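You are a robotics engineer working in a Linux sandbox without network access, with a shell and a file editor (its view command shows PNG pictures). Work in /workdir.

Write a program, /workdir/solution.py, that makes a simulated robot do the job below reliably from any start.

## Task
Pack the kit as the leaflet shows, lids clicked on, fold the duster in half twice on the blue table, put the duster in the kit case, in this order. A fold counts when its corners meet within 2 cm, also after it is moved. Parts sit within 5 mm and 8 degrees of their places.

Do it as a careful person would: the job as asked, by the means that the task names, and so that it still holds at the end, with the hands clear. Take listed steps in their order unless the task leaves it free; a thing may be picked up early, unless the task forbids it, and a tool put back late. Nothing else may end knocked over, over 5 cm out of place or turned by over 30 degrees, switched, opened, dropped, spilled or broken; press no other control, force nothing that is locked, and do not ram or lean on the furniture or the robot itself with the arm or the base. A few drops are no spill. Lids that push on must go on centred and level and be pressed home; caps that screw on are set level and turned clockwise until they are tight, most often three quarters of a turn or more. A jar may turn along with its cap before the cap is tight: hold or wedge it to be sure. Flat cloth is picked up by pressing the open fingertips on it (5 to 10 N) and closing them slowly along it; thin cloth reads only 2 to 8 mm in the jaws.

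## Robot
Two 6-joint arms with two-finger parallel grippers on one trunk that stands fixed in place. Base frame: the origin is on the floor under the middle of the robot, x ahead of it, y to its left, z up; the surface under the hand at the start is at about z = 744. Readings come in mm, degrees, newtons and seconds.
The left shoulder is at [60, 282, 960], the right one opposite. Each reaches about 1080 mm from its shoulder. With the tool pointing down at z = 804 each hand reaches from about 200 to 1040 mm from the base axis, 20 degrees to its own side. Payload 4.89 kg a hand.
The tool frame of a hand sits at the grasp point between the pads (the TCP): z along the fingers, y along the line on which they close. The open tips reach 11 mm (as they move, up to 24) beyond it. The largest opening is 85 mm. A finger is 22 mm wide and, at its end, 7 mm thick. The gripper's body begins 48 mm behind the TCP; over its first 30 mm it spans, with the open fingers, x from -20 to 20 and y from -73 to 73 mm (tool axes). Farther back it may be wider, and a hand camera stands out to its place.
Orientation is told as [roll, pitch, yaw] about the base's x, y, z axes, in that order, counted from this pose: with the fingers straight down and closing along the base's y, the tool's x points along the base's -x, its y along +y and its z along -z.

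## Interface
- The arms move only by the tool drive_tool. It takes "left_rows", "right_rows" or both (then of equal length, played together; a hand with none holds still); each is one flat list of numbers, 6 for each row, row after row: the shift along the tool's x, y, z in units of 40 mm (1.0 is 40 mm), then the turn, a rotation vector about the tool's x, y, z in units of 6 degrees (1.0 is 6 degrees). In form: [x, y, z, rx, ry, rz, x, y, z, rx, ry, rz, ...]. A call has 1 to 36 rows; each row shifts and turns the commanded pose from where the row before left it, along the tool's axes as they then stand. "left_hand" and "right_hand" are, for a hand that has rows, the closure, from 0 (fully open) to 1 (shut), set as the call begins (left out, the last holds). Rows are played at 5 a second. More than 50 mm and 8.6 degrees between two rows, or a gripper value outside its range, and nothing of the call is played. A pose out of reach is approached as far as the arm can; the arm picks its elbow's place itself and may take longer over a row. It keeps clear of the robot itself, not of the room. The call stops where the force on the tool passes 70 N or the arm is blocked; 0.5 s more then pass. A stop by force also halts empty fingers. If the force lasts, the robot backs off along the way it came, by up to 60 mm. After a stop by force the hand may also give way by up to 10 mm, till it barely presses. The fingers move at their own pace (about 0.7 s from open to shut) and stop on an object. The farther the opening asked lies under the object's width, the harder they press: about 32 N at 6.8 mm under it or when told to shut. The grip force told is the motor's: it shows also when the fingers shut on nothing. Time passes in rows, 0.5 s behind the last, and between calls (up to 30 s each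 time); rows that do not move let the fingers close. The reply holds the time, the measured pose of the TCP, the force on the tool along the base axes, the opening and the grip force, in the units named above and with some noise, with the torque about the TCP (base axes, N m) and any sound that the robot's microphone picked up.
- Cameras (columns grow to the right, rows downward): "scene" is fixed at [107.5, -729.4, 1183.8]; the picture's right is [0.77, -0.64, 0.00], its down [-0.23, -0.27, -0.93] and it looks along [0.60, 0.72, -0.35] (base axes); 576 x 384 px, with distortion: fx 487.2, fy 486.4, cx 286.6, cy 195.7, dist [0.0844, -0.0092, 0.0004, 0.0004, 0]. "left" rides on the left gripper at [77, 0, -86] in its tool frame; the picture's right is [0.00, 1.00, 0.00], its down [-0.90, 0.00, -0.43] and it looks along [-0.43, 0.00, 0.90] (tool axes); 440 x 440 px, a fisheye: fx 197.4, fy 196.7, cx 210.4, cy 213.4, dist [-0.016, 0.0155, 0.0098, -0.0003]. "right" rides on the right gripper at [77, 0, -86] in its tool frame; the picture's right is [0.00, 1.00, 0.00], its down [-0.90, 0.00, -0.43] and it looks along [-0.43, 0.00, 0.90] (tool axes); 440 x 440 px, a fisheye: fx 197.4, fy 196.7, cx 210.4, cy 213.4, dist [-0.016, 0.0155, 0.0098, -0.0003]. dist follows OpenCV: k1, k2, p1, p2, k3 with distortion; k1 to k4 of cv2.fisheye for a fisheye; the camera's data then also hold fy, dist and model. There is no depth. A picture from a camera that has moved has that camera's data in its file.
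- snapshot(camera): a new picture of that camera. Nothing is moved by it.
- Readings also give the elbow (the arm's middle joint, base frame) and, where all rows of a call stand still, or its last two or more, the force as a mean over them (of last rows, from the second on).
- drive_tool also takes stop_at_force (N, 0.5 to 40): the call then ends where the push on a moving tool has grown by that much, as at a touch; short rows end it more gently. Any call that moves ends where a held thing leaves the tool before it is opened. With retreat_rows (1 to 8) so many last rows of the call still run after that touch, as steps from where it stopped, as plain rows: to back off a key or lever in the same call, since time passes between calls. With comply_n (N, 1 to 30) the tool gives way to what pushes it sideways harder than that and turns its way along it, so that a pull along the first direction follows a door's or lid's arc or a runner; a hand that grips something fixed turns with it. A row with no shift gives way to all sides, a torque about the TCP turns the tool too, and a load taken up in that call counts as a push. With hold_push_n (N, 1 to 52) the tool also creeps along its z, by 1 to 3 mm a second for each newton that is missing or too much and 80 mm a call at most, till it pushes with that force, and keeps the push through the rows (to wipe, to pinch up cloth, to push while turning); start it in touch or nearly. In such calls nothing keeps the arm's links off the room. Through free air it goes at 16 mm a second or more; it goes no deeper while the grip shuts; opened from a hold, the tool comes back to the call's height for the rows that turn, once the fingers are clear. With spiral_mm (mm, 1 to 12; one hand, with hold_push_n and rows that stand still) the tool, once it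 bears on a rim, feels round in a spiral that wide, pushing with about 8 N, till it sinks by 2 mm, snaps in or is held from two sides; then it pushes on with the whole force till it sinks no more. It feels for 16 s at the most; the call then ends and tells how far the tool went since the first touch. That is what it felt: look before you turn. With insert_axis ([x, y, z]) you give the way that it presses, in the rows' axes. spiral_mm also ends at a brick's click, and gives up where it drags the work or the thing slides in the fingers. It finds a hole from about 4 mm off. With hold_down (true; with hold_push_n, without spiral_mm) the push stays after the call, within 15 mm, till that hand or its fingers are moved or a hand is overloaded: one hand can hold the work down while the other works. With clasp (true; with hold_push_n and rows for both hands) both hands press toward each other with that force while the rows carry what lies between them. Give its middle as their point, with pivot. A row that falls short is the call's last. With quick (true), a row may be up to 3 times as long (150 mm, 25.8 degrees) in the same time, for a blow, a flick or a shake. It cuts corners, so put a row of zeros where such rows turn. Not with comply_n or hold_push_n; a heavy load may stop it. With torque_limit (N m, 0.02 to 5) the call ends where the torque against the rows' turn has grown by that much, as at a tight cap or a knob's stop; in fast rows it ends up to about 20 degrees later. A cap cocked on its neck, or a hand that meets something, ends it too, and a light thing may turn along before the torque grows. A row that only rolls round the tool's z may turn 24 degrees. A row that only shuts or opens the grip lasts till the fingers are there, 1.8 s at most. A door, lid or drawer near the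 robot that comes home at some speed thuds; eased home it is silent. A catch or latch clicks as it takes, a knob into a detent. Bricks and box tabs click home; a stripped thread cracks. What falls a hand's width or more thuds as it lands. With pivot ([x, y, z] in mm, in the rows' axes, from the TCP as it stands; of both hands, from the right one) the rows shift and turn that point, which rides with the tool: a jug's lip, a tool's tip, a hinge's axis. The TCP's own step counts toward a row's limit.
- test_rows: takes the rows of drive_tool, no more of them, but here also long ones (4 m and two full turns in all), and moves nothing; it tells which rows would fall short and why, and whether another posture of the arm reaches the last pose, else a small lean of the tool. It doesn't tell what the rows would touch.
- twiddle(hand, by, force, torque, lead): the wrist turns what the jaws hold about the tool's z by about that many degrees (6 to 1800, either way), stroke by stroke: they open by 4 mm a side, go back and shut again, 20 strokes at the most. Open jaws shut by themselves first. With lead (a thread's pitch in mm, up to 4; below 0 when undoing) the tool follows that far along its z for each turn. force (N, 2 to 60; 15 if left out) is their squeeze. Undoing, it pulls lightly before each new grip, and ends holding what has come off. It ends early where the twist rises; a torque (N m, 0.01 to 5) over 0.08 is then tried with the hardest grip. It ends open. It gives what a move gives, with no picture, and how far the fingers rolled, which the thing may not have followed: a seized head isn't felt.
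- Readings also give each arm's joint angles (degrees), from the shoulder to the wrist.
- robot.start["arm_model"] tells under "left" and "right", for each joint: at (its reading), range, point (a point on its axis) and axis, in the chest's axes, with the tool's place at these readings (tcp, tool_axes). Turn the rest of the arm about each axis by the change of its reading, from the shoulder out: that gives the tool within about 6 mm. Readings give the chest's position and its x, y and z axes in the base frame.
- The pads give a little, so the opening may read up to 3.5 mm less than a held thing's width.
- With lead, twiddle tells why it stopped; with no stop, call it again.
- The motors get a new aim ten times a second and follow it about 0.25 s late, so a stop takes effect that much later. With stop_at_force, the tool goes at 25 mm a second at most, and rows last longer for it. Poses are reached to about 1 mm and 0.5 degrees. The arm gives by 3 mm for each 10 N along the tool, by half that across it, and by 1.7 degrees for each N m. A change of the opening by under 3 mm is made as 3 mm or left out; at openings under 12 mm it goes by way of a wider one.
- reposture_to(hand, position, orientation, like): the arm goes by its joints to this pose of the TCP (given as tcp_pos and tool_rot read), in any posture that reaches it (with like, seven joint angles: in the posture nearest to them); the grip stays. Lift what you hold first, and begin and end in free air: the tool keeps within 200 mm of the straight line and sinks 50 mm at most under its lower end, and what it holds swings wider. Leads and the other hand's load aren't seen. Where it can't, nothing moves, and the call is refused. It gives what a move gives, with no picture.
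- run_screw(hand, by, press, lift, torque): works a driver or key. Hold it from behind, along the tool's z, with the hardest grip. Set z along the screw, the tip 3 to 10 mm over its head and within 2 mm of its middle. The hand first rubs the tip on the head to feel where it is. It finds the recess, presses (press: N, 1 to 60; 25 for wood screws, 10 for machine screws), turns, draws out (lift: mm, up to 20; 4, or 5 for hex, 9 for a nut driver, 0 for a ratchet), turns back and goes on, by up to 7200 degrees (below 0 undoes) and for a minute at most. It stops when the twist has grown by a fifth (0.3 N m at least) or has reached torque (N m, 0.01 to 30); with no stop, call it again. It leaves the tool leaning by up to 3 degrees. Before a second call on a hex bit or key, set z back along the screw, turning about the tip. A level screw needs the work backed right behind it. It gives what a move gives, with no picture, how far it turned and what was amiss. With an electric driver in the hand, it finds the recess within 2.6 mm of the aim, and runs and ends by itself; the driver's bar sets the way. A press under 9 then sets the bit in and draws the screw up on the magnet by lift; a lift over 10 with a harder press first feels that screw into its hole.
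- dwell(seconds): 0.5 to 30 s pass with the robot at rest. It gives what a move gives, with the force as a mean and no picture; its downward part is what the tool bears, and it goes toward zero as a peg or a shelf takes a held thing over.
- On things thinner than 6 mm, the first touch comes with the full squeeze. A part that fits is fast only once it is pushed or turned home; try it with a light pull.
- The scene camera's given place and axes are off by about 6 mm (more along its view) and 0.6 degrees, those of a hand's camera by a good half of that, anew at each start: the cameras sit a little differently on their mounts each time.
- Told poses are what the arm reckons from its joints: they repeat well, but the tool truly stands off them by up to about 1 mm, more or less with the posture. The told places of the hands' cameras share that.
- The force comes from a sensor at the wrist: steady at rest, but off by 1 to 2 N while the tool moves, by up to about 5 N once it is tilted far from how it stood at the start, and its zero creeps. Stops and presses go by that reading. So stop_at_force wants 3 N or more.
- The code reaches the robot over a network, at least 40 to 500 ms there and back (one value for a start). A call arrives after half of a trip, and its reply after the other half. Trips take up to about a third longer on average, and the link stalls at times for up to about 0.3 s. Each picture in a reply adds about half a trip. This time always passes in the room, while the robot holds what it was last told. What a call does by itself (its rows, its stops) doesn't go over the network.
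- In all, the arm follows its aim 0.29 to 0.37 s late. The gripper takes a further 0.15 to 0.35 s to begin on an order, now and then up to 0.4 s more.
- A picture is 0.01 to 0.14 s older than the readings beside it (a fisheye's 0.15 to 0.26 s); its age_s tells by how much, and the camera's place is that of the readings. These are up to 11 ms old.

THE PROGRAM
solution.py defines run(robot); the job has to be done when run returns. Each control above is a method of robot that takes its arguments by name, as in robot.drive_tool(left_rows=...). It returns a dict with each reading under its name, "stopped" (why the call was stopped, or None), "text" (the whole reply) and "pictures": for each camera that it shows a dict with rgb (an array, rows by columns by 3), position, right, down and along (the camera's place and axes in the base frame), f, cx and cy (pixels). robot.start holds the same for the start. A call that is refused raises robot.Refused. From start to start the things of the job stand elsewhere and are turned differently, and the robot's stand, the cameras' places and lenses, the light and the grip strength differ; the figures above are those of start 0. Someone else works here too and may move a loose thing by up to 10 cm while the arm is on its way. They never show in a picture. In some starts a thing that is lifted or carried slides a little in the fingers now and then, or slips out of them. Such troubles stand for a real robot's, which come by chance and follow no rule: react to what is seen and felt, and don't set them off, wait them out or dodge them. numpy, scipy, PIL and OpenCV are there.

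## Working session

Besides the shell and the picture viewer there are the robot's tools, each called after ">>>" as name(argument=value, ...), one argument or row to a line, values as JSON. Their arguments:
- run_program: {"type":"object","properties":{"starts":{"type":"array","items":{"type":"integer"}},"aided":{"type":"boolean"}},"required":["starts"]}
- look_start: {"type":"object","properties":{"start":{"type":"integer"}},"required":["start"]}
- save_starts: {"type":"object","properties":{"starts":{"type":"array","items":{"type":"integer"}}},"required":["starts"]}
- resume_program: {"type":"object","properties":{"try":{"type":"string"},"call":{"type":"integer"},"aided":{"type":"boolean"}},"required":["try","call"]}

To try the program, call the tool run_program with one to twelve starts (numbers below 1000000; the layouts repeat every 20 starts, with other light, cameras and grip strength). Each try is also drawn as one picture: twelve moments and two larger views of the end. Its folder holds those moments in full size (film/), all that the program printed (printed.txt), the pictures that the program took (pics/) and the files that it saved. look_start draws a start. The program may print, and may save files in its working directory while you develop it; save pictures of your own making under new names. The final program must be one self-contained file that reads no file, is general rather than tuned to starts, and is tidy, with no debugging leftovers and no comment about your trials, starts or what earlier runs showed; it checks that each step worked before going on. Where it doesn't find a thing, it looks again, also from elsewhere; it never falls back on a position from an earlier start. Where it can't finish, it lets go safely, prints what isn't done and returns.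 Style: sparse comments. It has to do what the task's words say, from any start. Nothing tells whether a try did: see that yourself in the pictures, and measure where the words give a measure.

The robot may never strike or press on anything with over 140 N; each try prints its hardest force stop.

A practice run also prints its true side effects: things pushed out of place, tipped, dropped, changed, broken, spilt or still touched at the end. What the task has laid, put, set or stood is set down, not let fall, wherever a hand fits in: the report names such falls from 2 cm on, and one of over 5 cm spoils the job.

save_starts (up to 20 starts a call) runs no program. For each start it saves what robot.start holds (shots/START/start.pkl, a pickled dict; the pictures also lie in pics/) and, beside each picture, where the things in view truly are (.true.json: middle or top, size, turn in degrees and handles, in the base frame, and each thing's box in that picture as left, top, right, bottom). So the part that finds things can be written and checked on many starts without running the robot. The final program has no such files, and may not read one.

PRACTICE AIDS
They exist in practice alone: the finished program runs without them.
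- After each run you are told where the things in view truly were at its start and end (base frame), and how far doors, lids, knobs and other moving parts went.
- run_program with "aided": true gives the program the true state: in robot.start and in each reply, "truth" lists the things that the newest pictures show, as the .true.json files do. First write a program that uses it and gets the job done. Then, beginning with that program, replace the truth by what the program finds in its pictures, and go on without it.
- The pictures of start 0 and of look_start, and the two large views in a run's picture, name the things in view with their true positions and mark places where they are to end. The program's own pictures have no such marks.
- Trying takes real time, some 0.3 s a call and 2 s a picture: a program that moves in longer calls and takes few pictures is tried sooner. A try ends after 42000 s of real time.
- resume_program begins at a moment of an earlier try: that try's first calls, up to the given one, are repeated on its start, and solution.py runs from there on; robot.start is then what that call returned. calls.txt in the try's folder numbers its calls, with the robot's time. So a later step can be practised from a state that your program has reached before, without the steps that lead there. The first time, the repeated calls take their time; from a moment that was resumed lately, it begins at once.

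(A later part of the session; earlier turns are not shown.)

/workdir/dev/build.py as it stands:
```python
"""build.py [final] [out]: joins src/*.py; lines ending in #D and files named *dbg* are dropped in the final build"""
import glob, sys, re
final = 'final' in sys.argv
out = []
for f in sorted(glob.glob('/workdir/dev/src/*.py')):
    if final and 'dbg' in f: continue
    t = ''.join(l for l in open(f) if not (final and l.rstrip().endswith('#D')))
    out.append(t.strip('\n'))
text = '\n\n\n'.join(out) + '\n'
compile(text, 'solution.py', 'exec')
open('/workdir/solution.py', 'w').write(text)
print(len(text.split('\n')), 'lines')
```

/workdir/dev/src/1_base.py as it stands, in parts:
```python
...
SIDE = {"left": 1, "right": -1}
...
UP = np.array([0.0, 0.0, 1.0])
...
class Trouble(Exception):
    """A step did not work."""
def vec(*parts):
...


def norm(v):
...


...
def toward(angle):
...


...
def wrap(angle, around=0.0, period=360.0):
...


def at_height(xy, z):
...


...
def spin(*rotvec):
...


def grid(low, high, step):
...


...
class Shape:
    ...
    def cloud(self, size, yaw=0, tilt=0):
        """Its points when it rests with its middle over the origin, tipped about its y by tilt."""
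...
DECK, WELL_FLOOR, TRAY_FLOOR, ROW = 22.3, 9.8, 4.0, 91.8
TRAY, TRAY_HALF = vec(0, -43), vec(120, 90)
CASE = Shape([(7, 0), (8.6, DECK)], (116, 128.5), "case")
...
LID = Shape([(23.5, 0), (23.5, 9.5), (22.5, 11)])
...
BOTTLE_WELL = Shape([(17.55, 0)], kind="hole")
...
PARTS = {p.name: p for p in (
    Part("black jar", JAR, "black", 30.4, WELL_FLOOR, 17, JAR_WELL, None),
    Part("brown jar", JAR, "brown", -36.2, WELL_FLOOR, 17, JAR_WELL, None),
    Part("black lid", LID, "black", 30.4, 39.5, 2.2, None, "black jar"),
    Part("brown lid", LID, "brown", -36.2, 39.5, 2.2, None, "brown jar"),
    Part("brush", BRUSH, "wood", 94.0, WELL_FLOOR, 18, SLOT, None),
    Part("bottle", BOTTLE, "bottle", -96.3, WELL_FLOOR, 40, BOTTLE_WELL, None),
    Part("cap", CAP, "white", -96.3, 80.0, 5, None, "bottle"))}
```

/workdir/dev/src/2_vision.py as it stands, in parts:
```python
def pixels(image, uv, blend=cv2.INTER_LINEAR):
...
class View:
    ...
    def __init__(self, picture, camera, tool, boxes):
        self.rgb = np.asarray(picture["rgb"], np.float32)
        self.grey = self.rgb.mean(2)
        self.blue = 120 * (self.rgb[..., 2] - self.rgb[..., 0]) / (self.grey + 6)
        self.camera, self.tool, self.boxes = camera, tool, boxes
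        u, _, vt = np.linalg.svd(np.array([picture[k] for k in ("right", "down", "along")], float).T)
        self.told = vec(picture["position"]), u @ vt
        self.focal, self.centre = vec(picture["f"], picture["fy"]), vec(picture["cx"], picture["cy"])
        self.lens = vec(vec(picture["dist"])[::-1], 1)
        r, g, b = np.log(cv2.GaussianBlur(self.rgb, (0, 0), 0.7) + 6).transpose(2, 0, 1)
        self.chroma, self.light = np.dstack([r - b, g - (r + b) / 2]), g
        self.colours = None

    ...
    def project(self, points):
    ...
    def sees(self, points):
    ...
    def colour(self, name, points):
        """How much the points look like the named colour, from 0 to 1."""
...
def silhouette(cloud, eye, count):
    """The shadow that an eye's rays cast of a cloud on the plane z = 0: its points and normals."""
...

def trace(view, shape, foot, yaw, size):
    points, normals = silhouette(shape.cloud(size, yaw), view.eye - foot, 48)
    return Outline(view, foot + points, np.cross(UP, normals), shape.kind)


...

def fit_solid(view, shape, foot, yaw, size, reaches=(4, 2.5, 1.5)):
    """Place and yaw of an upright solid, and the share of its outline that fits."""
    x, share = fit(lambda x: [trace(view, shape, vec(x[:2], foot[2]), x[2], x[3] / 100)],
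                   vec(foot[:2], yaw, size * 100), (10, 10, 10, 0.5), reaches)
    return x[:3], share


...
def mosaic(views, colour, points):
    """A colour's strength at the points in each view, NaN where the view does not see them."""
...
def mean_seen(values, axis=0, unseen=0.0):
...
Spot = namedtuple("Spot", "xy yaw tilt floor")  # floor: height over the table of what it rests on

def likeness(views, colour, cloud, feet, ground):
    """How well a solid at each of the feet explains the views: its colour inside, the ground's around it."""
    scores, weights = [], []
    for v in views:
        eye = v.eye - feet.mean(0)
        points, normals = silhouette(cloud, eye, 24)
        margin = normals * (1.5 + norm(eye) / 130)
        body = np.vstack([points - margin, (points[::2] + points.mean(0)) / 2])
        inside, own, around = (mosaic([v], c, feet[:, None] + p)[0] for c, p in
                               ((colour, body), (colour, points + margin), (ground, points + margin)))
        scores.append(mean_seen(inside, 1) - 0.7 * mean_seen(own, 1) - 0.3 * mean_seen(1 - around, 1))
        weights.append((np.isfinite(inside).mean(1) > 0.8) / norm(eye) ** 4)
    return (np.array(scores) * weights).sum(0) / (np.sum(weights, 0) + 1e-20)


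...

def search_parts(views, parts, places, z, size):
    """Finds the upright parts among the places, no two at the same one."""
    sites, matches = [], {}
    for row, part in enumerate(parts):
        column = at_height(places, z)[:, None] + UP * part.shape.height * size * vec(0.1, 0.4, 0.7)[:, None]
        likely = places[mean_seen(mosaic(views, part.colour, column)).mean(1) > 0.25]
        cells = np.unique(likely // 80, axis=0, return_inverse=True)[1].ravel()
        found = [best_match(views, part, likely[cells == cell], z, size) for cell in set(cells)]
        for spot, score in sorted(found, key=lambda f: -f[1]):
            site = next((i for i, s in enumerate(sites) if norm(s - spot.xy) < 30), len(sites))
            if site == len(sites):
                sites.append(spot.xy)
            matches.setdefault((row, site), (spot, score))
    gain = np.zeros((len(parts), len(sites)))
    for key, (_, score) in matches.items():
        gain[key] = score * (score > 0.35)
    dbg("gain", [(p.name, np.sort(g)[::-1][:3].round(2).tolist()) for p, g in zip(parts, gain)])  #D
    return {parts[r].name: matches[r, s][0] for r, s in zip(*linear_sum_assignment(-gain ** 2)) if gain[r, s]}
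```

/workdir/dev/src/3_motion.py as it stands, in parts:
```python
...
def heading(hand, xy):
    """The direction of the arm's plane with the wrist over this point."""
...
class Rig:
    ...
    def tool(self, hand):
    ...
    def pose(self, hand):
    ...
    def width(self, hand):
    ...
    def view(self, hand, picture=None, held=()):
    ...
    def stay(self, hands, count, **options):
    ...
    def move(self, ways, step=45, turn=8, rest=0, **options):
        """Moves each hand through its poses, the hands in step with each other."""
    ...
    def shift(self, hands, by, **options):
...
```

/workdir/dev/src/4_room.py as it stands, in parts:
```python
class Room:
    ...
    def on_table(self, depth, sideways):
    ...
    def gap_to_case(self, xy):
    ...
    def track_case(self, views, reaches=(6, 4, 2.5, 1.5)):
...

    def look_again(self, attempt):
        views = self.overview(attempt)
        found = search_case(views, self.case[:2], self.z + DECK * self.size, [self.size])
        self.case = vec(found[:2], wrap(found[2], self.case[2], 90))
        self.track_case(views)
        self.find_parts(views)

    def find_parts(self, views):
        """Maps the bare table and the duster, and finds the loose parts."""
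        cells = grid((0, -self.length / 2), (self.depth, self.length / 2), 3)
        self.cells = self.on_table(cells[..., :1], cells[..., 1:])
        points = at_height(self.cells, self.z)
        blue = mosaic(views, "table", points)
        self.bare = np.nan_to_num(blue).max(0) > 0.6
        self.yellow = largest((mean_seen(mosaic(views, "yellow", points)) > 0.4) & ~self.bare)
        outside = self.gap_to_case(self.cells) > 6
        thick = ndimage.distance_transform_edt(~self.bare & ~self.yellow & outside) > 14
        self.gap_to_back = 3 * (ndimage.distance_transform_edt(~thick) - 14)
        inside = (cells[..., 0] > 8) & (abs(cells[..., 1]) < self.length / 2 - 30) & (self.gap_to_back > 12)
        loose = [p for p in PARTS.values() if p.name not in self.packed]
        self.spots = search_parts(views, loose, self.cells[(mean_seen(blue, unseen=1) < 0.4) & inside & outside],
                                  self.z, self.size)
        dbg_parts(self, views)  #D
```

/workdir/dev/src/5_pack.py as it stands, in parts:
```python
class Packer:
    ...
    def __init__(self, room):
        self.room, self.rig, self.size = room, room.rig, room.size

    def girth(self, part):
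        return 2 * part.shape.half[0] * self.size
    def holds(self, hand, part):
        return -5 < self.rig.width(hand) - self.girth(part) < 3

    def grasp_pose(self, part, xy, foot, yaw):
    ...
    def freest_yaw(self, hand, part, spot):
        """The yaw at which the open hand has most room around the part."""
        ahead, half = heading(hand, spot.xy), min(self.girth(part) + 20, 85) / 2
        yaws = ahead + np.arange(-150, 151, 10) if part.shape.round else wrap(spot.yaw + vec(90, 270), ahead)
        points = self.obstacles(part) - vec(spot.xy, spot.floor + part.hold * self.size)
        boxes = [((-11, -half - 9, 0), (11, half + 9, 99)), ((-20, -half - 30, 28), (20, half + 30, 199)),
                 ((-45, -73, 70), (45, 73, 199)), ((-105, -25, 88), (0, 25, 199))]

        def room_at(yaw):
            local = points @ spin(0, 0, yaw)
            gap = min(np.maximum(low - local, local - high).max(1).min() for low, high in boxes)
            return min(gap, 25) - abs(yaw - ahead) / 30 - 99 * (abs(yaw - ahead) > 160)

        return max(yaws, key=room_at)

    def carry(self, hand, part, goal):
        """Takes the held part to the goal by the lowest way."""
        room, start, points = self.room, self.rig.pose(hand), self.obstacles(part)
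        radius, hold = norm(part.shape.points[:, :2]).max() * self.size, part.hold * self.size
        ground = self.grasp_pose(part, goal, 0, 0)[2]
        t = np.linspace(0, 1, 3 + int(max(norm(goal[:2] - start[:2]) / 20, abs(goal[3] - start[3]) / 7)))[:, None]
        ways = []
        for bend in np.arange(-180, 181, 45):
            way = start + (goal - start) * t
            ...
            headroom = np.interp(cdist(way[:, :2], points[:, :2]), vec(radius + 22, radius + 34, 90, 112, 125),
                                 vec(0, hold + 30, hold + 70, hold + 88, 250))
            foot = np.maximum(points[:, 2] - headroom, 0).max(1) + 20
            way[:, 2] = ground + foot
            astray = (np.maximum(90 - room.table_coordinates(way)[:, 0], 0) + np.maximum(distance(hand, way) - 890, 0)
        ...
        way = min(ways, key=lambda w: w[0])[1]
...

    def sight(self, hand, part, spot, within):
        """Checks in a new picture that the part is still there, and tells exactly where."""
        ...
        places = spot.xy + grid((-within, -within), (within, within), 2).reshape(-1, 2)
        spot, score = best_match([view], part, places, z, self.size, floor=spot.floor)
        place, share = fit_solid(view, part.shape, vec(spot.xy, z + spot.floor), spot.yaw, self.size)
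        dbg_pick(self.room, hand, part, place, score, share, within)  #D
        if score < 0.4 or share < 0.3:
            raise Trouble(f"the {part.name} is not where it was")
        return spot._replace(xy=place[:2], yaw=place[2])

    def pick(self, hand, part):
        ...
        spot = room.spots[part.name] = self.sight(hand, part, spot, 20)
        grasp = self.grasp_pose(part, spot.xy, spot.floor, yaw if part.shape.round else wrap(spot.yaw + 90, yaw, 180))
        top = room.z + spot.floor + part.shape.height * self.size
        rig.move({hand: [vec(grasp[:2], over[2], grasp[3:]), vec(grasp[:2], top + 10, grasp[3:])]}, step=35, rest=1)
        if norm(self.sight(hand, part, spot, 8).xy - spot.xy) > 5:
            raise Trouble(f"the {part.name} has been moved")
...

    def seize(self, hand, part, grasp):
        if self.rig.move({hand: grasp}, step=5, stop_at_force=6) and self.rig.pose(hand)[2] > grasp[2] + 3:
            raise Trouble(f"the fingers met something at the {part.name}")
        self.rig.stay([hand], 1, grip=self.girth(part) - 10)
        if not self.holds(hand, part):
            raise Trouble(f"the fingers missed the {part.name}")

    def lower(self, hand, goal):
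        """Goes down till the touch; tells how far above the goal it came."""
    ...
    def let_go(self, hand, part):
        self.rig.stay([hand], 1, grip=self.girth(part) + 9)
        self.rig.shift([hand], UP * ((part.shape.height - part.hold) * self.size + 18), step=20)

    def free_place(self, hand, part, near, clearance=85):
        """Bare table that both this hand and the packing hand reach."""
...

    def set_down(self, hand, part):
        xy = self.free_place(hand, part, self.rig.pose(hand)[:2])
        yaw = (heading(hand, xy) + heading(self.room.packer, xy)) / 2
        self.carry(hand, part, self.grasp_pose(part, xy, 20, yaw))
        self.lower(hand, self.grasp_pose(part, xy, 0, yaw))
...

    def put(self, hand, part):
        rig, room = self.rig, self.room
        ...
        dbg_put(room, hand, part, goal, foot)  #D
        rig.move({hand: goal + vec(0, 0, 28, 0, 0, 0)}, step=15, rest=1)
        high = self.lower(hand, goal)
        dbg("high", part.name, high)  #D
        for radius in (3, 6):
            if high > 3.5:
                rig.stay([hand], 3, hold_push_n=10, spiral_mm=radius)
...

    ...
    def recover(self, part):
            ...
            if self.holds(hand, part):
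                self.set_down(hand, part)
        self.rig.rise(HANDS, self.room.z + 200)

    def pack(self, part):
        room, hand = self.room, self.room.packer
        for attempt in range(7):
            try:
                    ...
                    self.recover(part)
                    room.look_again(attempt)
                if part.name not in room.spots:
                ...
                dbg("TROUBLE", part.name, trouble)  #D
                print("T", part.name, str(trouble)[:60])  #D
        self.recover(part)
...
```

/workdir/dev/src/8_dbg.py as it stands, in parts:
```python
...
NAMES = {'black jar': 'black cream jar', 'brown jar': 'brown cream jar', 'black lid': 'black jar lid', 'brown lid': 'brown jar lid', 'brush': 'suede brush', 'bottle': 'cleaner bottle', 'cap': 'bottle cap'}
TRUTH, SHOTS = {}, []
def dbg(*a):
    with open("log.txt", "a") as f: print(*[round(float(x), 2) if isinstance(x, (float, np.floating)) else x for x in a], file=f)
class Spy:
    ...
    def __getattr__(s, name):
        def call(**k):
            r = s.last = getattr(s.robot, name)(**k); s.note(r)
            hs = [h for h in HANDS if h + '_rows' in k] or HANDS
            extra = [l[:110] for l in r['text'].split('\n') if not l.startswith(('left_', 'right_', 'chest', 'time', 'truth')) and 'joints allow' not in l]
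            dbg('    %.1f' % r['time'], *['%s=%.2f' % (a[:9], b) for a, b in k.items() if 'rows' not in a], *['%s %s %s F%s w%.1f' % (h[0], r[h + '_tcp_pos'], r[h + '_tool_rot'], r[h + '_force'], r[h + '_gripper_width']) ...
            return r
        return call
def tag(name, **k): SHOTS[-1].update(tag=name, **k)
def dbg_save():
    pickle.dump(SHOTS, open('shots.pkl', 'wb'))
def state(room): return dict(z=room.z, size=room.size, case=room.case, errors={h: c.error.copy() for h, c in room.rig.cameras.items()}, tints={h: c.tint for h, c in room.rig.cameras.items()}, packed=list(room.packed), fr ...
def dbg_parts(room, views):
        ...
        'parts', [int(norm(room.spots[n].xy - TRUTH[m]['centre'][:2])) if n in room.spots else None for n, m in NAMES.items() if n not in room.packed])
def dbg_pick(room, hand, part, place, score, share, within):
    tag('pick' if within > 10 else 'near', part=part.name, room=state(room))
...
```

```bash
cd /workdir/dev && python3 - <<'E'
def sub(f,*pairs):
    t=open(f).read()
    for a,b in pairs:
        assert a in t,(f,a); t=t.replace(a,b)
    open(f,'w').write(t)
open('ed.py','w').write('''import glob
def sub(n,*pairs):
    f=glob.glob('/workdir/dev/src/%s*.py'%n)[0]; t=open(f).read()
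    for a,b in pairs:
        assert a in t,(f,a); t=t.replace(a,b)
    open(f,'w').write(t)
def cut(n,a,b,new):
    f=glob.glob('/workdir/dev/src/%s*.py'%n)[0]; t=open(f).read(); i=t.index(a); j=t.index(b,i) if b else len(t)
    open(f,'w').write(t[:i]+new+t[j:])
''')
from ed import *
sub(1,('WELL_FLOOR, 40, BOTTLE_WELL','WELL_FLOOR, 30, BOTTLE_WELL'))
sub(2,('def trace(view, shape, foot, yaw, size):','def trace(view, shape, foot, yaw, size, tilt=0):'),('shape.cloud(size, yaw), view.eye','shape.cloud(size, yaw, tilt), view.eye'),
('def fit_solid(view, shape, foot, yaw, size, reaches=(4, 2.5, 1.5)):\n    """Place and yaw of an upright solid','def fit_solid(view, shape, foot, yaw, size, tilt):\n    """Place and yaw of a solid'),('x[2], x[3] / 100)],','x[2], x[3] / 100, tilt)],'),('(10, 10, 10, 0.5), reaches)','(10, 10, 10, 0.5))'),
('''        r, g, b = np.log(cv2.GaussianBlur(self.rgb, (0, 0), 0.7) + 6).transpose(2, 0, 1)
''','''        self.log = np.log(cv2.GaussianBlur(self.rgb, (0, 0), 0.7) + 6)
        r, g, b = self.log.transpose(2, 0, 1)
'''))
cut(2,'def likeness','def search_parts','''def likeness(views, colour, cloud, feet, on_table):
    """How well a solid at each of the feet explains the views: its colour inside, another one around it."""
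    scores, weights = [], []
    for v in views:
        eye = v.eye - feet.mean(0)
        points, normals = silhouette(cloud, eye, 24)
        rim, ring = (feet[:, None] + points + k * normals * (1.5 + norm(eye) / 130) for k in (-1, 1))
        inside = mosaic([v], colour, np.hstack([rim, feet[:, None] + (points[::2] + points.mean(0)) / 2]))[0]
        if on_table:
            around = 0.7 * mosaic([v], colour, ring)[0] + 0.3 * (1 - v.colour("table", ring))
            scores.append(mean_seen(inside, 1) - mean_seen(around, 1))
        else:
            step = abs(pixels(v.log, v.project(rim)) - pixels(v.log, v.project(ring))).max(-1)
            scores.append(np.sqrt(mean_seen(inside, 1)) * mean_seen(np.where(v.sees(ring), np.tanh(4 * step), np.nan), 1))
        weights.append((np.isfinite(inside).mean(1) > 0.8) / norm(eye) ** 4)
    return (np.array(scores) * weights).sum(0) / (np.sum(weights, 0) + 1e-20)


def best_match(views, part, places, z, size, tilt=0, floor=0.0):
    """The part's likeliest spot among the places, and how likely it is."""
    views = sorted(views, key=lambda v: norm(v.eye[:2] - places[0]))[:4]
    yaws = range(0, 360, 15) if tilt else [0] if part.shape.round else range(0, 180, 10)
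    scores = np.array([likeness(views, part.colour, part.shape.cloud(size, yaw, tilt), at_height(places, z + floor),
                                floor == 0) for yaw in yaws])
    turn, place = np.unravel_index(scores.argmax(), scores.shape)
    return Spot(places[place], yaws[turn], tilt, floor), scores.max()


def matches(views, part, places, z, size, tilt=0, floor=0.0):
    """The best match in each patch of places that have the part's colour, the best one first."""
    height = part.shape.cloud(size, 0, tilt)[:, 2].max()
    column = at_height(places, z + floor)[:, None] + UP * height * vec(0.1, 0.4, 0.7)[:, None]
    likely = places[mean_seen(mosaic(views, part.colour, column)).mean(1) > 0.25]
    patch = np.unique(likely // 80, axis=0, return_inverse=True)[1].ravel()
    found = [best_match(views, part, likely[patch == n], z, size, tilt, floor) for n in set(patch)]
    return sorted(found, key=lambda f: -f[1])


''')
cut(2,'def search_parts',None,'''def search_parts(views, parts, places, z, size):
    """Finds the upright parts among the places, no two at the same one."""
    sites, best = [], {}
    for row, part in enumerate(parts):
        for spot, score in matches(views, part, places, z, size):
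            site = next((i for i, s in enumerate(sites) if norm(s - spot.xy) < 30), len(sites))
            if site == len(sites):
                sites.append(spot.xy)
            best.setdefault((row, site), (spot, score))
    gain = np.zeros((len(parts), len(sites)))
    for key, (_, score) in best.items():
        gain[key] = score * (score > 0.35)
    return {parts[r].name: best[r, s] for r, s in zip(*linear_sum_assignment(-gain ** 2)) if gain[r, s]}
''')
sub(4,('def look_again(self, attempt):','def look_again(self, attempt, lost=None):'),('''        self.track_case(views)
        self.find_parts(views)
''','''        self.track_case(views)
        places, found = self.find_parts(views)
        if lost:
            self.find_lost(views, lost, places, found)

    def find_lost(self, views, part, places, found):
        """Looks for a part that may have fallen over, or into the case."""
        local = grid(-CASE.half, CASE.half, 4).reshape(-1, 2)
        inside = self.case[:2] + local @ spin(0, 0, self.case[2])[:2, :2].T * self.size
        taken = np.array([(0, 9999)] + [(PARTS[name].along, ROW) for name in self.packed])
        deck = (local[:, 1] > TRAY[1] + TRAY_HALF[1]) & (cdist(local, taken).min(1) > 28)
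        tray = (abs(local - TRAY) < TRAY_HALF - 8).all(1)
        options = [match for tilt in ([0] if part.shape is LID else [0, 90])
                   for where, floor in ((places, 0.0), (inside[tray], TRAY_FLOOR), (inside[deck], DECK - 2))
                   for match in matches(views, part, where, self.z, self.size, tilt, floor * self.size)]
        options = [(spot, score - 0.03 * (spot.tilt > 0) - 0.15 * (spot.floor > 0)) for spot, score in options
                   if not any(name != part.name and norm(other.xy - spot.xy) < 30 and rival > score
                              for name, (other, rival) in found.items())]
        dbg_lost(self, part, options)  #D
        spot, score = max(options, key=lambda o: o[1], default=(None, 0))
        if score < 0.4:
            raise Trouble(f"the {part.name} was not found")
        self.spots[part.name] = spot
'''))
cut(4,'        self.spots = search_parts(',None,'''        places = self.cells[(mean_seen(blue, unseen=1) < 0.4) & inside & outside]
        found = search_parts(views, loose, places, self.z, self.size)
        self.spots = {name: spot for name, (spot, _) in found.items()}
        dbg_parts(self, views)  #D
        return places, found
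''')
sub(5,("room.rig, room.size\n","room.rig, room.size\n        self.holder = None\n"),
("return -5 < self.rig.width(hand) - self.girth(part) < 3","return hand == self.holder and -7.5 < self.rig.width(hand) - self.girth(part) < 7"),
("def carry(self, hand, part, goal):","def carry(self, hand, part, goal, clearance=20):"),
("            foot = np.maximum(points[:, 2] - headroom, 0).max(1) + 20\n","            foot = np.maximum(points[:, 2] - headroom, 0).max(1) + clearance\n"),
("vec(0, hold + 30, hold + 70, hold + 88, 250))","vec(-sag, hold + 30, hold + 70, hold + 88, 250))"),
("        ground = self.grasp_pose(part, goal, 0, 0)[2]\n","        ground = self.grasp_pose(part, goal, 0, 0)[2]\n        sag = np.clip(part.shape.height * self.size - hold - clearance, 2, 25)  # it may slide in the fingers\n"),
("self.size, floor=spot.floor)","self.size, spot.tilt, spot.floor)"),("spot.yaw, self.size)\n        dbg_pick","spot.yaw, self.size, spot.tilt)\n        dbg_pick"),
("        if score < 0.4 or share < 0.3:","        if score < 0.4:"),
("        return spot._replace(xy=place[:2], yaw=place[2])","        return spot._replace(xy=place[:2], yaw=place[2]) if share > 0.4 else spot"),
("ahead + np.arange(-150, 151, 10) if part.shape.round else wrap(spot.yaw + vec(90, 270), ahead)","ahead + np.arange(-150, 151, 10) if part.shape.round else wrap(spot.yaw + vec(90, 270), ahead)"),
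("        grasp = self.grasp_pose(part, spot.xy, spot.floor, yaw","        if spot.tilt:\n            self.stand_up(hand, part, spot)\n            raise Trouble(f\"the {part.name} had fallen over\")\n        grasp = self.grasp_pose(part, spot.xy, spot.floor, yaw"),
("self.sight(hand, part, spot, 8).xy - spot.xy) > 5:","self.sight(hand, part, spot, 14).xy - spot.xy) > 10 + spot.floor:"),
("        self.rig.stay([hand], 1, grip=self.girth(part) - 10)\n","        self.rig.stay([hand], 1, grip=self.girth(part) - 10)\n        self.holder = hand\n"),
("        self.rig.stay([hand], 1, grip=self.girth(part) + 9)\n","        self.rig.stay([hand], 1, grip=self.girth(part) + 9)\n        self.holder = None\n"),
("def set_down(self, hand, part):","def set_down(self, hand, part, clearance=20):"),("self.grasp_pose(part, xy, 20, yaw))","self.grasp_pose(part, xy, 0, yaw), clearance)"),
("        rig.move({hand: goal + vec(0, 0, 28, 0, 0, 0)}, step=15, rest=1)\n","        rig.move({hand: vec(goal[:2], min(rig.pose(hand)[2], goal[2] + 24 + part.shape.height / 3), goal[3:])}, step=15, rest=1)\n"),
("            if high > 3.5:","            if 3.5 < high < 15 * self.size:"),
("    def put(self, hand, part):",'''    def stand_up(self, hand, part, spot):
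        """Takes a lying part with the fingers leaning toward its foot, and sets it down turned upright."""
        rig, room = self.rig, self.room
        ahead, height = heading(hand, spot.xy), part.shape.height * self.size
        yaw, hold = np.clip(wrap(spot.yaw + 180, ahead), ahead - 168, ahead + 168), max(0.4 * height, 13)
        grasp = vec(spot.xy + toward(yaw) * (height / 2 - hold), room.z + spot.floor + 7, yaw, 30 * toward(yaw))
        rig.move({hand: [grasp + vec(0, 0, 120, 0, 0, 0), grasp + vec(0, 0, 60, 0, 0, 0)]}, rest=1)
        self.seize(hand, part, grasp, short=12)
        xy = self.free_place(hand, part, room.on_table(150, 0), 140)
        yaw = heading(hand, xy) + 90 * SIDE[hand]
        goal = vec(xy, room.z + hold, yaw, -60 * toward(yaw))
        rig.move({hand: [grasp + vec(0, 0, 110, 0, 0, 0), goal + vec(0, 0, 90, 0, 0, 0), goal + vec(0, 0, 30, 0, 0, 0)]},
                 step=25)
        self.lower(hand, goal - vec(0, 0, 10, 0, 0, 0))
        rig.stay([hand], 1, grip=self.girth(part) + 20)
        self.holder = None
        rig.shift([hand], -70 * rig.tool(hand)[1][:, 2], step=15)
        rig.move({hand: [rig.pose(hand) + vec(0, 0, 120, 0, 0, 0), vec(xy, room.z + 200, yaw, 0, 0)]})

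    def put(self, hand, part):'''),
("def seize(self, hand, part, grasp):","def seize(self, hand, part, grasp, short=3):"),("> grasp[2] + 3:","> grasp[2] + short:"),
("self.set_down(hand, part)\n        self.rig.rise","self.set_down(hand, part, 45)\n        self.rig.rise"),
("room.look_again(attempt)","room.look_again(attempt, part)"),("range(7)","range(9)"))
sub(8,("def dbg_pick(","""def dbg_lost(room, part, options):
    tag('lost', part=part.name, room=state(room))
    if not TRUTH: return
    t = TRUTH[NAMES[part.name]]
    dbg('LOST', part.name, 'true tilt', t['tilt'], 'foot', t['foot_top_z'][0] - room.z, 'casegap', room.gap_to_case(vec(t['centre'])), [(int(norm(s.xy - t['centre'][:2])), s.tilt, int(s.floor), round(float(c), 2)) for s, c in sorted(options, key=lambda o: -o[1])[:4]])
def dbg_pick("""),
("""        def call(**k):
""","""        def call(**k):
            import sys
            if INJECT and sys._getframe(3).f_code.co_name == 'carry' and sys._getframe(4).f_code.co_name == 'put':
                part = sys._getframe(3).f_locals['part']; rows = k['right_rows']; n = len(rows) // 6
                if n < 36 and n > 3 and INJECT.pop(part.name, 0):
                    cut = 6 * max(1, n - 4 - int(RNG.integers(0, 12))); w = s.last['right_gripper_width']
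                    s.robot.drive_tool(right_rows=rows[:cut]); s.robot.drive_tool(right_rows=rows[cut:cut + 18], right_hand=1 - (w + 6) / 85)
                    r = s.last = s.robot.drive_tool(right_rows=[0, 0, -.5, 0, 0, 0] * 3); r['stopped'] = 'injected'; return r
"""),("TRUTH, SHOTS = {}, []","TRUTH, SHOTS = {}, []\nRNG = np.random.default_rng()\nINJECT = {n: 1 for n in NAMES}"))
sub(5,('print("T", part.name, str(trouble)[:60])  #D','pass  #D'))
E
python3 build.py
```

```text
964 lines
```

>>> run_program(
  starts=[34,37,41,46,48,49,50,51],
  aided=true,
)

```text
start 34: the program ran to its end; ended at 111 s after 43 calls; force stops 0; side effects: none; picture: runs/026_start34/film.png
truly, at the start (base frame, mm): kit case middle [701.0, -441.0, 748.0], turned 106.0 degrees; cleaner bottle middle [572.0, 152.0, 782.0], turned 91.0 degrees; suede brush middle [468.0, 249.0, 752.0], turned -121.0 degrees; brown cream jar middle [578.0, -37.0, 756.0], turned -69.0 degrees; black cream jar middle [667.0, -61.0, 756.0], turned -167.0 degrees; bottle cap middle [607.0, 343.0, 747.0], turned -115.0 degrees; brown jar lid middle [587.0, -176.0, 742.0], turned 144.0 degrees; black jar lid middle [474.0, 27.0, 742.0], turned 68.0 degrees; duster middle [766.0, 168.0, 757.0], its own corners [[677.0, 182.0, 751.0], [719.0, 156.0, 737.0], [766.0, 93.0, 749.0], [795.0, 255.0, 737.0]], 22% lying open; blue table top [768.0, -133.0, 736.0], turned -89.0 degrees; kit case top [744.0, -428.0, 740.0], turned 106.0 degrees
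truly, at the end (base frame, mm): kit case middle [701.0, -441.0, 748.0], turned 106.0 degrees; cleaner bottle middle [572.0, 152.0, 782.0], turned 91.0 degrees; suede brush middle [468.0, 249.0, 752.0], turned -121.0 degrees; brown cream jar middle [578.0, -37.0, 756.0], turned -69.0 degrees; black cream jar middle [621.0, -403.0, 778.0], turned 106.0 degrees; bottle cap middle [607.0, 343.0, 747.0], turned -115.0 degrees; brown jar lid middle [587.0, -176.0, 742.0], turned 144.0 degrees; black jar lid middle [474.0, 27.0, 742.0], turned 68.0 degrees; duster middle [766.0, 168.0, 757.0], its own corners [[677.0, 182.0, 751.0], [719.0, 156.0, 737.0], [766.0, 93.0, 749.0], [795.0, 255.0, 737.0]], 22% lying open; blue table top [768.0, -133.0, 736.0], turned -89.0 degrees; kit case top [744.0, -428.0, 740.0], turned 106.0 degrees
Not done: nothing was felt under the hand

start 37: the program ran to its end; ended at 106 s after 43 calls; force stops 0; side effects: none; picture: runs/026_start37/film.png
truly, at the start (base frame, mm): kit case middle [769.0, -219.0, 744.0], turned 99.0 degrees; cleaner bottle middle [592.0, 349.0, 780.0], turned 148.0 degrees; suede brush middle [631.0, 506.0, 749.0], turned -55.0 degrees; brown cream jar middle [642.0, 7.0, 752.0], turned -16.0 degrees; black cream jar middle [680.0, 161.0, 752.0], turned -81.0 degrees; bottle cap middle [675.0, 390.0, 744.0], turned -51.0 degrees; brown jar lid middle [817.0, 80.0, 738.0], turned 176.0 degrees; black jar lid middle [865.0, -8.0, 738.0], turned -125.0 degrees; duster middle [879.0, 311.0, 754.0], its own corners [[813.0, 385.0, 744.0], [859.0, 304.0, 733.0], [829.0, 277.0, 752.0], [944.0, 406.0, 733.0]], 25% lying open; blue table top [877.0, 34.0, 732.0], turned -85.0 degrees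; kit case top [815.0, -211.0, 736.0], turned 99.0 degrees
truly, at the end (base frame, mm): kit case middle [769.0, -219.0, 744.0], turned 99.0 degrees; cleaner bottle middle [592.0, 349.0, 780.0], turned 148.0 degrees; suede brush middle [631.0, 506.0, 749.0], turned -55.0 degrees; brown cream jar middle [642.0, 7.0, 752.0], turned -16.0 degrees; black cream jar middle [709.0, -61.0, 757.0], turned -169.0 degrees; bottle cap middle [675.0, 390.0, 744.0], turned -51.0 degrees; brown jar lid middle [817.0, 80.0, 738.0], turned 176.0 degrees; black jar lid middle [865.0, -8.0, 738.0], turned -125.0 degrees; duster middle [879.0, 311.0, 754.0], its own corners [[813.0, 385.0, 744.0], [859.0, 304.0, 733.0], [829.0, 277.0, 752.0], [944.0, 406.0, 733.0]], 25% lying open; blue table top [877.0, 34.0, 732.0], turned -85.0 degrees; kit case top [815.0, -211.0, 736.0], turned 99.0 degrees; kit leaflet middle [1074.0, -231.0, 873.0], turned -89.0 degrees
Not done: nothing was felt under the hand

start 41: the program ran to its end; ended at 541 s after 168 calls; force stops 0; side effects: none; picture: runs/026_start41/film.png
truly, at the start (base frame, mm): kit case middle [505.0, -304.0, 755.0], turned -7.0 degrees; cleaner bottle middle [279.0, 344.0, 792.0], turned -115.0 degrees; suede brush middle [378.0, 441.0, 760.0], turned 18.0 degrees; brown cream jar middle [420.0, 230.0, 764.0], turned 57.0 degrees; black cream jar middle [583.0, 37.0, 764.0], turned -106.0 degrees; bottle cap middle [406.0, 552.0, 755.0], turned -115.0 degrees; brown jar lid middle [310.0, -22.0, 749.0], turned 93.0 degrees; black jar lid middle [431.0, -18.0, 749.0], turned 61.0 degrees; duster middle [544.0, 387.0, 764.0], its own corners [[471.0, 454.0, 746.0], [528.0, 376.0, 743.0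], [500.0, 349.0, 780.0], [600.0, 489.0, 743.0]], 28% lying open; blue table top [592.0, 63.0, 743.0], turned -93.0 degrees; kit case top [499.0, -352.0, 747.0], turned -7.0 degrees; kit leaflet middle [813.0, -101.0, 869.0], turned -89.0 degrees
truly, at the end (base frame, mm): kit case middle [505.0, -304.0, 755.0], turned -7.0 degrees; cleaner bottle middle [279.0, 344.0, 792.0], turned -115.0 degrees; suede brush middle [378.0, 441.0, 760.0], turned 18.0 degrees; brown cream jar middle [420.0, 230.0, 764.0], turned 57.0 degrees; black cream jar middle [555.0, 99.0, 768.0], turned 37.0 degrees; bottle cap middle [406.0, 552.0, 755.0], turned -115.0 degrees; brown jar lid middle [310.0, -22.0, 749.0], turned 93.0 degrees; black jar lid middle [431.0, -18.0, 749.0], turned 61.0 degrees; duster middle [544.0, 387.0, 764.0], its own corners [[471.0, 454.0, 746.0], [528.0, 376.0, 743.0], [500.0, 349.0, 780.0], [600.0, 489.0, 743.0]], 28% lying open; blue table top [592.0, 63.0, 743.0], turned -93.0 degrees; kit case top [499.0, -352.0, 747.0], turned -7.0 degrees; kit leaflet middle [813.0, -101.0, 869.0], turned -89.0 degrees
Not done: the fingers missed the black jar

start 46: the program ran to its end; ended at 108 s after 43 calls; force stops 0; side effects: none; picture: runs/026_start46/film.png
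truly, at the start (base frame, mm): kit case middle [736.0, -411.0, 753.0], turned -15.0 degrees; cleaner bottle middle [554.0, 195.0, 788.0], turned 93.0 degrees; suede brush middle [692.0, 367.0, 757.0], turned -170.0 degrees; brown cream jar middle [692.0, -157.0, 761.0], turned -114.0 degrees; black cream jar middle [554.0, -20.0, 761.0], turned -108.0 degrees; bottle cap middle [480.0, 231.0, 752.0], turned 124.0 degrees; brown jar lid middle [587.0, 303.0, 747.0], turned 95.0 degrees; black jar lid middle [646.0, 43.0, 747.0], turned 107.0 degrees; duster middle [791.0, 165.0, 761.0], its own corners [[713.0, 216.0, 742.0], [781.0, 158.0, 741.0], [747.0, 128.0, 757.0], [832.0, 274.0, 741.0]], 25% lying open; blue table top [805.0, -46.0, 741.0], turned -85.0 degrees; kit case top [724.0, -456.0, 745.0], turned -15.0 degrees
truly, at the end (base frame, mm): kit case middle [736.0, -411.0, 753.0], turned -15.0 degrees; cleaner bottle middle [554.0, 195.0, 788.0], turned 93.0 degrees; suede brush middle [692.0, 367.0, 757.0], turned -170.0 degrees; brown cream jar middle [692.0, -157.0, 761.0], turned -114.0 degrees; black cream jar middle [722.0, -63.0, 761.0], turned -138.0 degrees; bottle cap middle [480.0, 231.0, 752.0], turned 124.0 degrees; brown jar lid middle [587.0, 303.0, 747.0], turned 95.0 degrees; black jar lid middle [646.0, 43.0, 747.0], turned 107.0 degrees; duster middle [791.0, 165.0, 761.0], its own corners [[713.0, 216.0, 742.0], [781.0, 158.0, 741.0], [747.0, 128.0, 757.0], [832.0, 274.0, 741.0]], 25% lying open; blue table top [805.0, -46.0, 741.0], turned -85.0 degrees; kit case top [724.0, -456.0, 745.0], turned -15.0 degrees; kit leaflet middle [1042.0, -261.0, 868.0], turned -87.0 degrees
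Not done: nothing was felt under the hand

start 48: the program ran to its end; ended at 119 s after 43 calls; force stops 0; side effects: none; picture: runs/026_start48/film.png
truly, at the start (base frame, mm): kit case middle [808.0, -437.0, 746.0], turned 91.0 degrees; cleaner bottle middle [576.0, 128.0, 782.0], turned -59.0 degrees; suede brush middle [765.0, 137.0, 751.0], turned -177.0 degrees; brown cream jar middle [649.0, 272.0, 754.0], turned -29.0 degrees; black cream jar middle [593.0, -82.0, 754.0], turned 130.0 degrees; bottle cap middle [675.0, 361.0, 746.0], turned -76.0 degrees; brown jar lid middle [830.0, -49.0, 740.0], turned -102.0 degrees; black jar lid middle [726.0, -199.0, 740.0], turned -19.0 degrees; duster middle [908.0, 221.0, 753.0], its own corners [[838.0, 286.0, 742.0], [893.0, 203.0, 735.0], [858.0, 168.0, 740.0], [951.0, 316.0, 735.0]], 25% lying open; blue table top [881.0, -82.0, 734.0], turned -94.0 degrees; kit case top [855.0, -437.0, 738.0], turned 91.0 degrees
truly, at the end (base frame, mm): kit case middle [808.0, -437.0, 746.0], turned 91.0 degrees; cleaner bottle middle [576.0, 128.0, 782.0], turned -59.0 degrees; suede brush middle [765.0, 137.0, 751.0], turned -177.0 degrees; brown cream jar middle [649.0, 272.0, 754.0], turned -29.0 degrees; black cream jar middle [655.0, -238.0, 754.0], turned 67.0 degrees; bottle cap middle [675.0, 361.0, 746.0], turned -76.0 degrees; brown jar lid middle [830.0, -49.0, 740.0], turned -102.0 degrees; black jar lid middle [726.0, -199.0, 740.0], turned -19.0 degrees; duster middle [908.0, 221.0, 753.0], its own corners [[838.0, 286.0, 742.0], [893.0, 203.0, 735.0], [858.0, 168.0, 740.0], [951.0, 316.0, 735.0]], 25% lying open; blue table top [881.0, -82.0, 734.0], turned -94.0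 degrees; kit case top [855.0, -437.0, 738.0], turned 91.0 degrees; kit leaflet middle [1057.0, -314.0, 869.0], turned -81.0 degrees
Not done: nothing was felt under the hand

start 49: the program ran to its end; ended at 434 s after 153 calls; force stops 0; side effects: none; picture: runs/026_start49/film.png
truly, at the start (base frame, mm): kit case middle [749.0, -574.0, 743.0], turned -57.0 degrees; cleaner bottle middle [697.0, 325.0, 776.0], turned -17.0 degrees; suede brush middle [757.0, 147.0, 747.0], turned 136.0 degrees; brown cream jar middle [688.0, -169.0, 751.0], turned 131.0 degrees; black cream jar middle [862.0, -329.0, 751.0], turned 67.0 degrees; bottle cap middle [702.0, 37.0, 743.0], turned -23.0 degrees; brown jar lid middle [644.0, 127.0, 737.0], turned -42.0 degrees; black jar lid middle [703.0, -54.0, 737.0], turned 151.0 degrees; duster middle [926.0, 137.0, 751.0], its own corners [[864.0, 214.0, 736.0], [911.0, 132.0, 732.0], [905.0, 8.0, 732.0], [1027.0, 215.0, 732.0]], 30% lying open; blue table top [880.0, -178.0, 732.0], turned -96.0 degrees; kit case top [712.0, -599.0, 735.0], turned -57.0 degrees
truly, at the end (base frame, mm): kit case middle [749.0, -574.0, 743.0], turned -57.0 degrees; cleaner bottle middle [697.0, 325.0, 776.0], turned -17.0 degrees; suede brush middle [757.0, 147.0, 747.0], turned 136.0 degrees; brown cream jar middle [738.0, -301.0, 751.0], turned 99.0 degrees; black cream jar middle [845.0, -548.0, 760.0], turned -73.0 degrees; bottle cap middle [702.0, 37.0, 743.0], turned -23.0 degrees; brown jar lid middle [644.0, 127.0, 737.0], turned -42.0 degrees; black jar lid middle [703.0, -54.0, 737.0], turned 151.0 degrees; duster middle [926.0, 137.0, 751.0], its own corners [[864.0, 214.0, 736.0], [911.0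, 132.0, 732.0], [905.0, 8.0, 732.0], [1027.0, 215.0, 732.0]], 30% lying open; kit case top [712.0, -599.0, 735.0], turned -57.0 degrees; kit leaflet middle [1089.0, -413.0, 866.0], turned -98.0 degrees
Not done: nothing was felt under the hand

start 50: the program ran to its end; ended at 114 s after 43 calls; force stops 0; side effects: none; picture: runs/026_start50/film.png
truly, at the start (base frame, mm): kit case middle [776.0, -389.0, 749.0], turned -47.0 degrees; cleaner bottle middle [815.0, 259.0, 784.0], turned -83.0 degrees; suede brush middle [675.0, 145.0, 754.0], turned -141.0 degrees; brown cream jar middle [636.0, 274.0, 757.0], turned -126.0 degrees; black cream jar middle [678.0, -36.0, 757.0], turned 0.0 degrees; bottle cap middle [766.0, 82.0, 749.0], turned 27.0 degrees; brown jar lid middle [629.0, -123.0, 743.0], turned 58.0 degrees; black jar lid middle [803.0, -130.0, 743.0], turned 141.0 degrees; duster middle [895.0, 204.0, 759.0], its own corners [[823.0, 280.0, 750.0], [867.0, 192.0, 738.0], [851.0, 152.0, 772.0], [910.0, 313.0, 739.0]], 25% lying open; blue table top [898.0, -140.0, 737.0], turned -92.0 degrees; kit case top [743.0, -420.0, 741.0], turned -47.0 degrees
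truly, at the end (base frame, mm): kit case middle [776.0, -389.0, 749.0], turned -47.0 degrees; cleaner bottle middle [815.0, 259.0, 784.0], turned -83.0 degrees; suede brush middle [675.0, 145.0, 754.0], turned -141.0 degrees; brown cream jar middle [636.0, 274.0, 757.0], turned -126.0 degrees; black cream jar middle [880.0, -314.0, 781.0], turned -62.0 degrees; bottle cap middle [766.0, 82.0, 749.0], turned 27.0 degrees; brown jar lid middle [629.0, -123.0, 743.0], turned 58.0 degrees; black jar lid middle [803.0, -130.0, 743.0], turned 141.0 degrees; duster middle [895.0, 204.0, 759.0], its own corners [[823.0, 280.0, 750.0], [867.0, 192.0, 738.0], [851.0, 152.0, 772.0], [910.0, 313.0, 739.0]], 25% lying open; blue table top [898.0, -140.0, 737.0], turned -92.0 degrees; kit case top [743.0, -420.0, 741.0], turned -47.0 degrees; kit leaflet middle [1109.0, -361.0, 867.0], turned -95.0 degrees
Not done: nothing was felt under the hand

start 51: the program ran to its end; ended at 154 s after 55 calls; force stops 0; side effects: none; picture: runs/026_start51/film.png
truly, at the start (base frame, mm): kit case middle [828.0, -319.0, 759.0], turned -122.0 degrees; cleaner bottle middle [648.0, 203.0, 792.0], turned 61.0 degrees; suede brush middle [710.0, 194.0, 763.0], turned 15.0 degrees; brown cream jar middle [691.0, -85.0, 766.0], turned -27.0 degrees; black cream jar middle [658.0, 334.0, 766.0], turned 94.0 degrees; bottle cap middle [743.0, 89.0, 758.0], turned 86.0 degrees; brown jar lid middle [846.0, 37.0, 753.0], turned -19.0 degrees; black jar lid middle [695.0, -2.0, 753.0], turned -149.0 degrees; duster middle [916.0, 178.0, 767.0], its own corners [[825.0, 243.0, 755.0], [890.0, 172.0, 749.0], [920.0, 98.0, 772.0], [960.0, 289.0, 748.0]], 32% lying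 open; blue table top [913.0, -50.0, 747.0], turned -88.0 degrees; kit case top [792.0, -296.0, 751.0], turned -122.0 degrees
truly, at the end (base frame, mm): kit case middle [828.0, -319.0, 759.0], turned -122.0 degrees; cleaner bottle middle [648.0, 203.0, 792.0], turned 61.0 degrees; suede brush middle [710.0, 194.0, 763.0], turned 15.0 degrees; brown cream jar middle [691.0, -85.0, 766.0], turned -27.0 degrees; black cream jar middle [849.0, -297.0, 774.0], turned 63.0 degrees; bottle cap middle [743.0, 89.0, 758.0], turned 86.0 degrees; brown jar lid middle [846.0, 37.0, 753.0], turned -19.0 degrees; black jar lid middle [695.0, -2.0, 753.0], turned -149.0 degrees; duster middle [916.0, 178.0, 767.0], its own corners [[825.0, 243.0, 755.0], [890.0, 172.0, 749.0], [920.0, 98.0, 772.0], [960.0, 289.0, 748.0]], 32% lying open; blue table top [913.0, -50.0, 747.0], turned -88.0 degrees
Not done: nothing was felt under the hand
```

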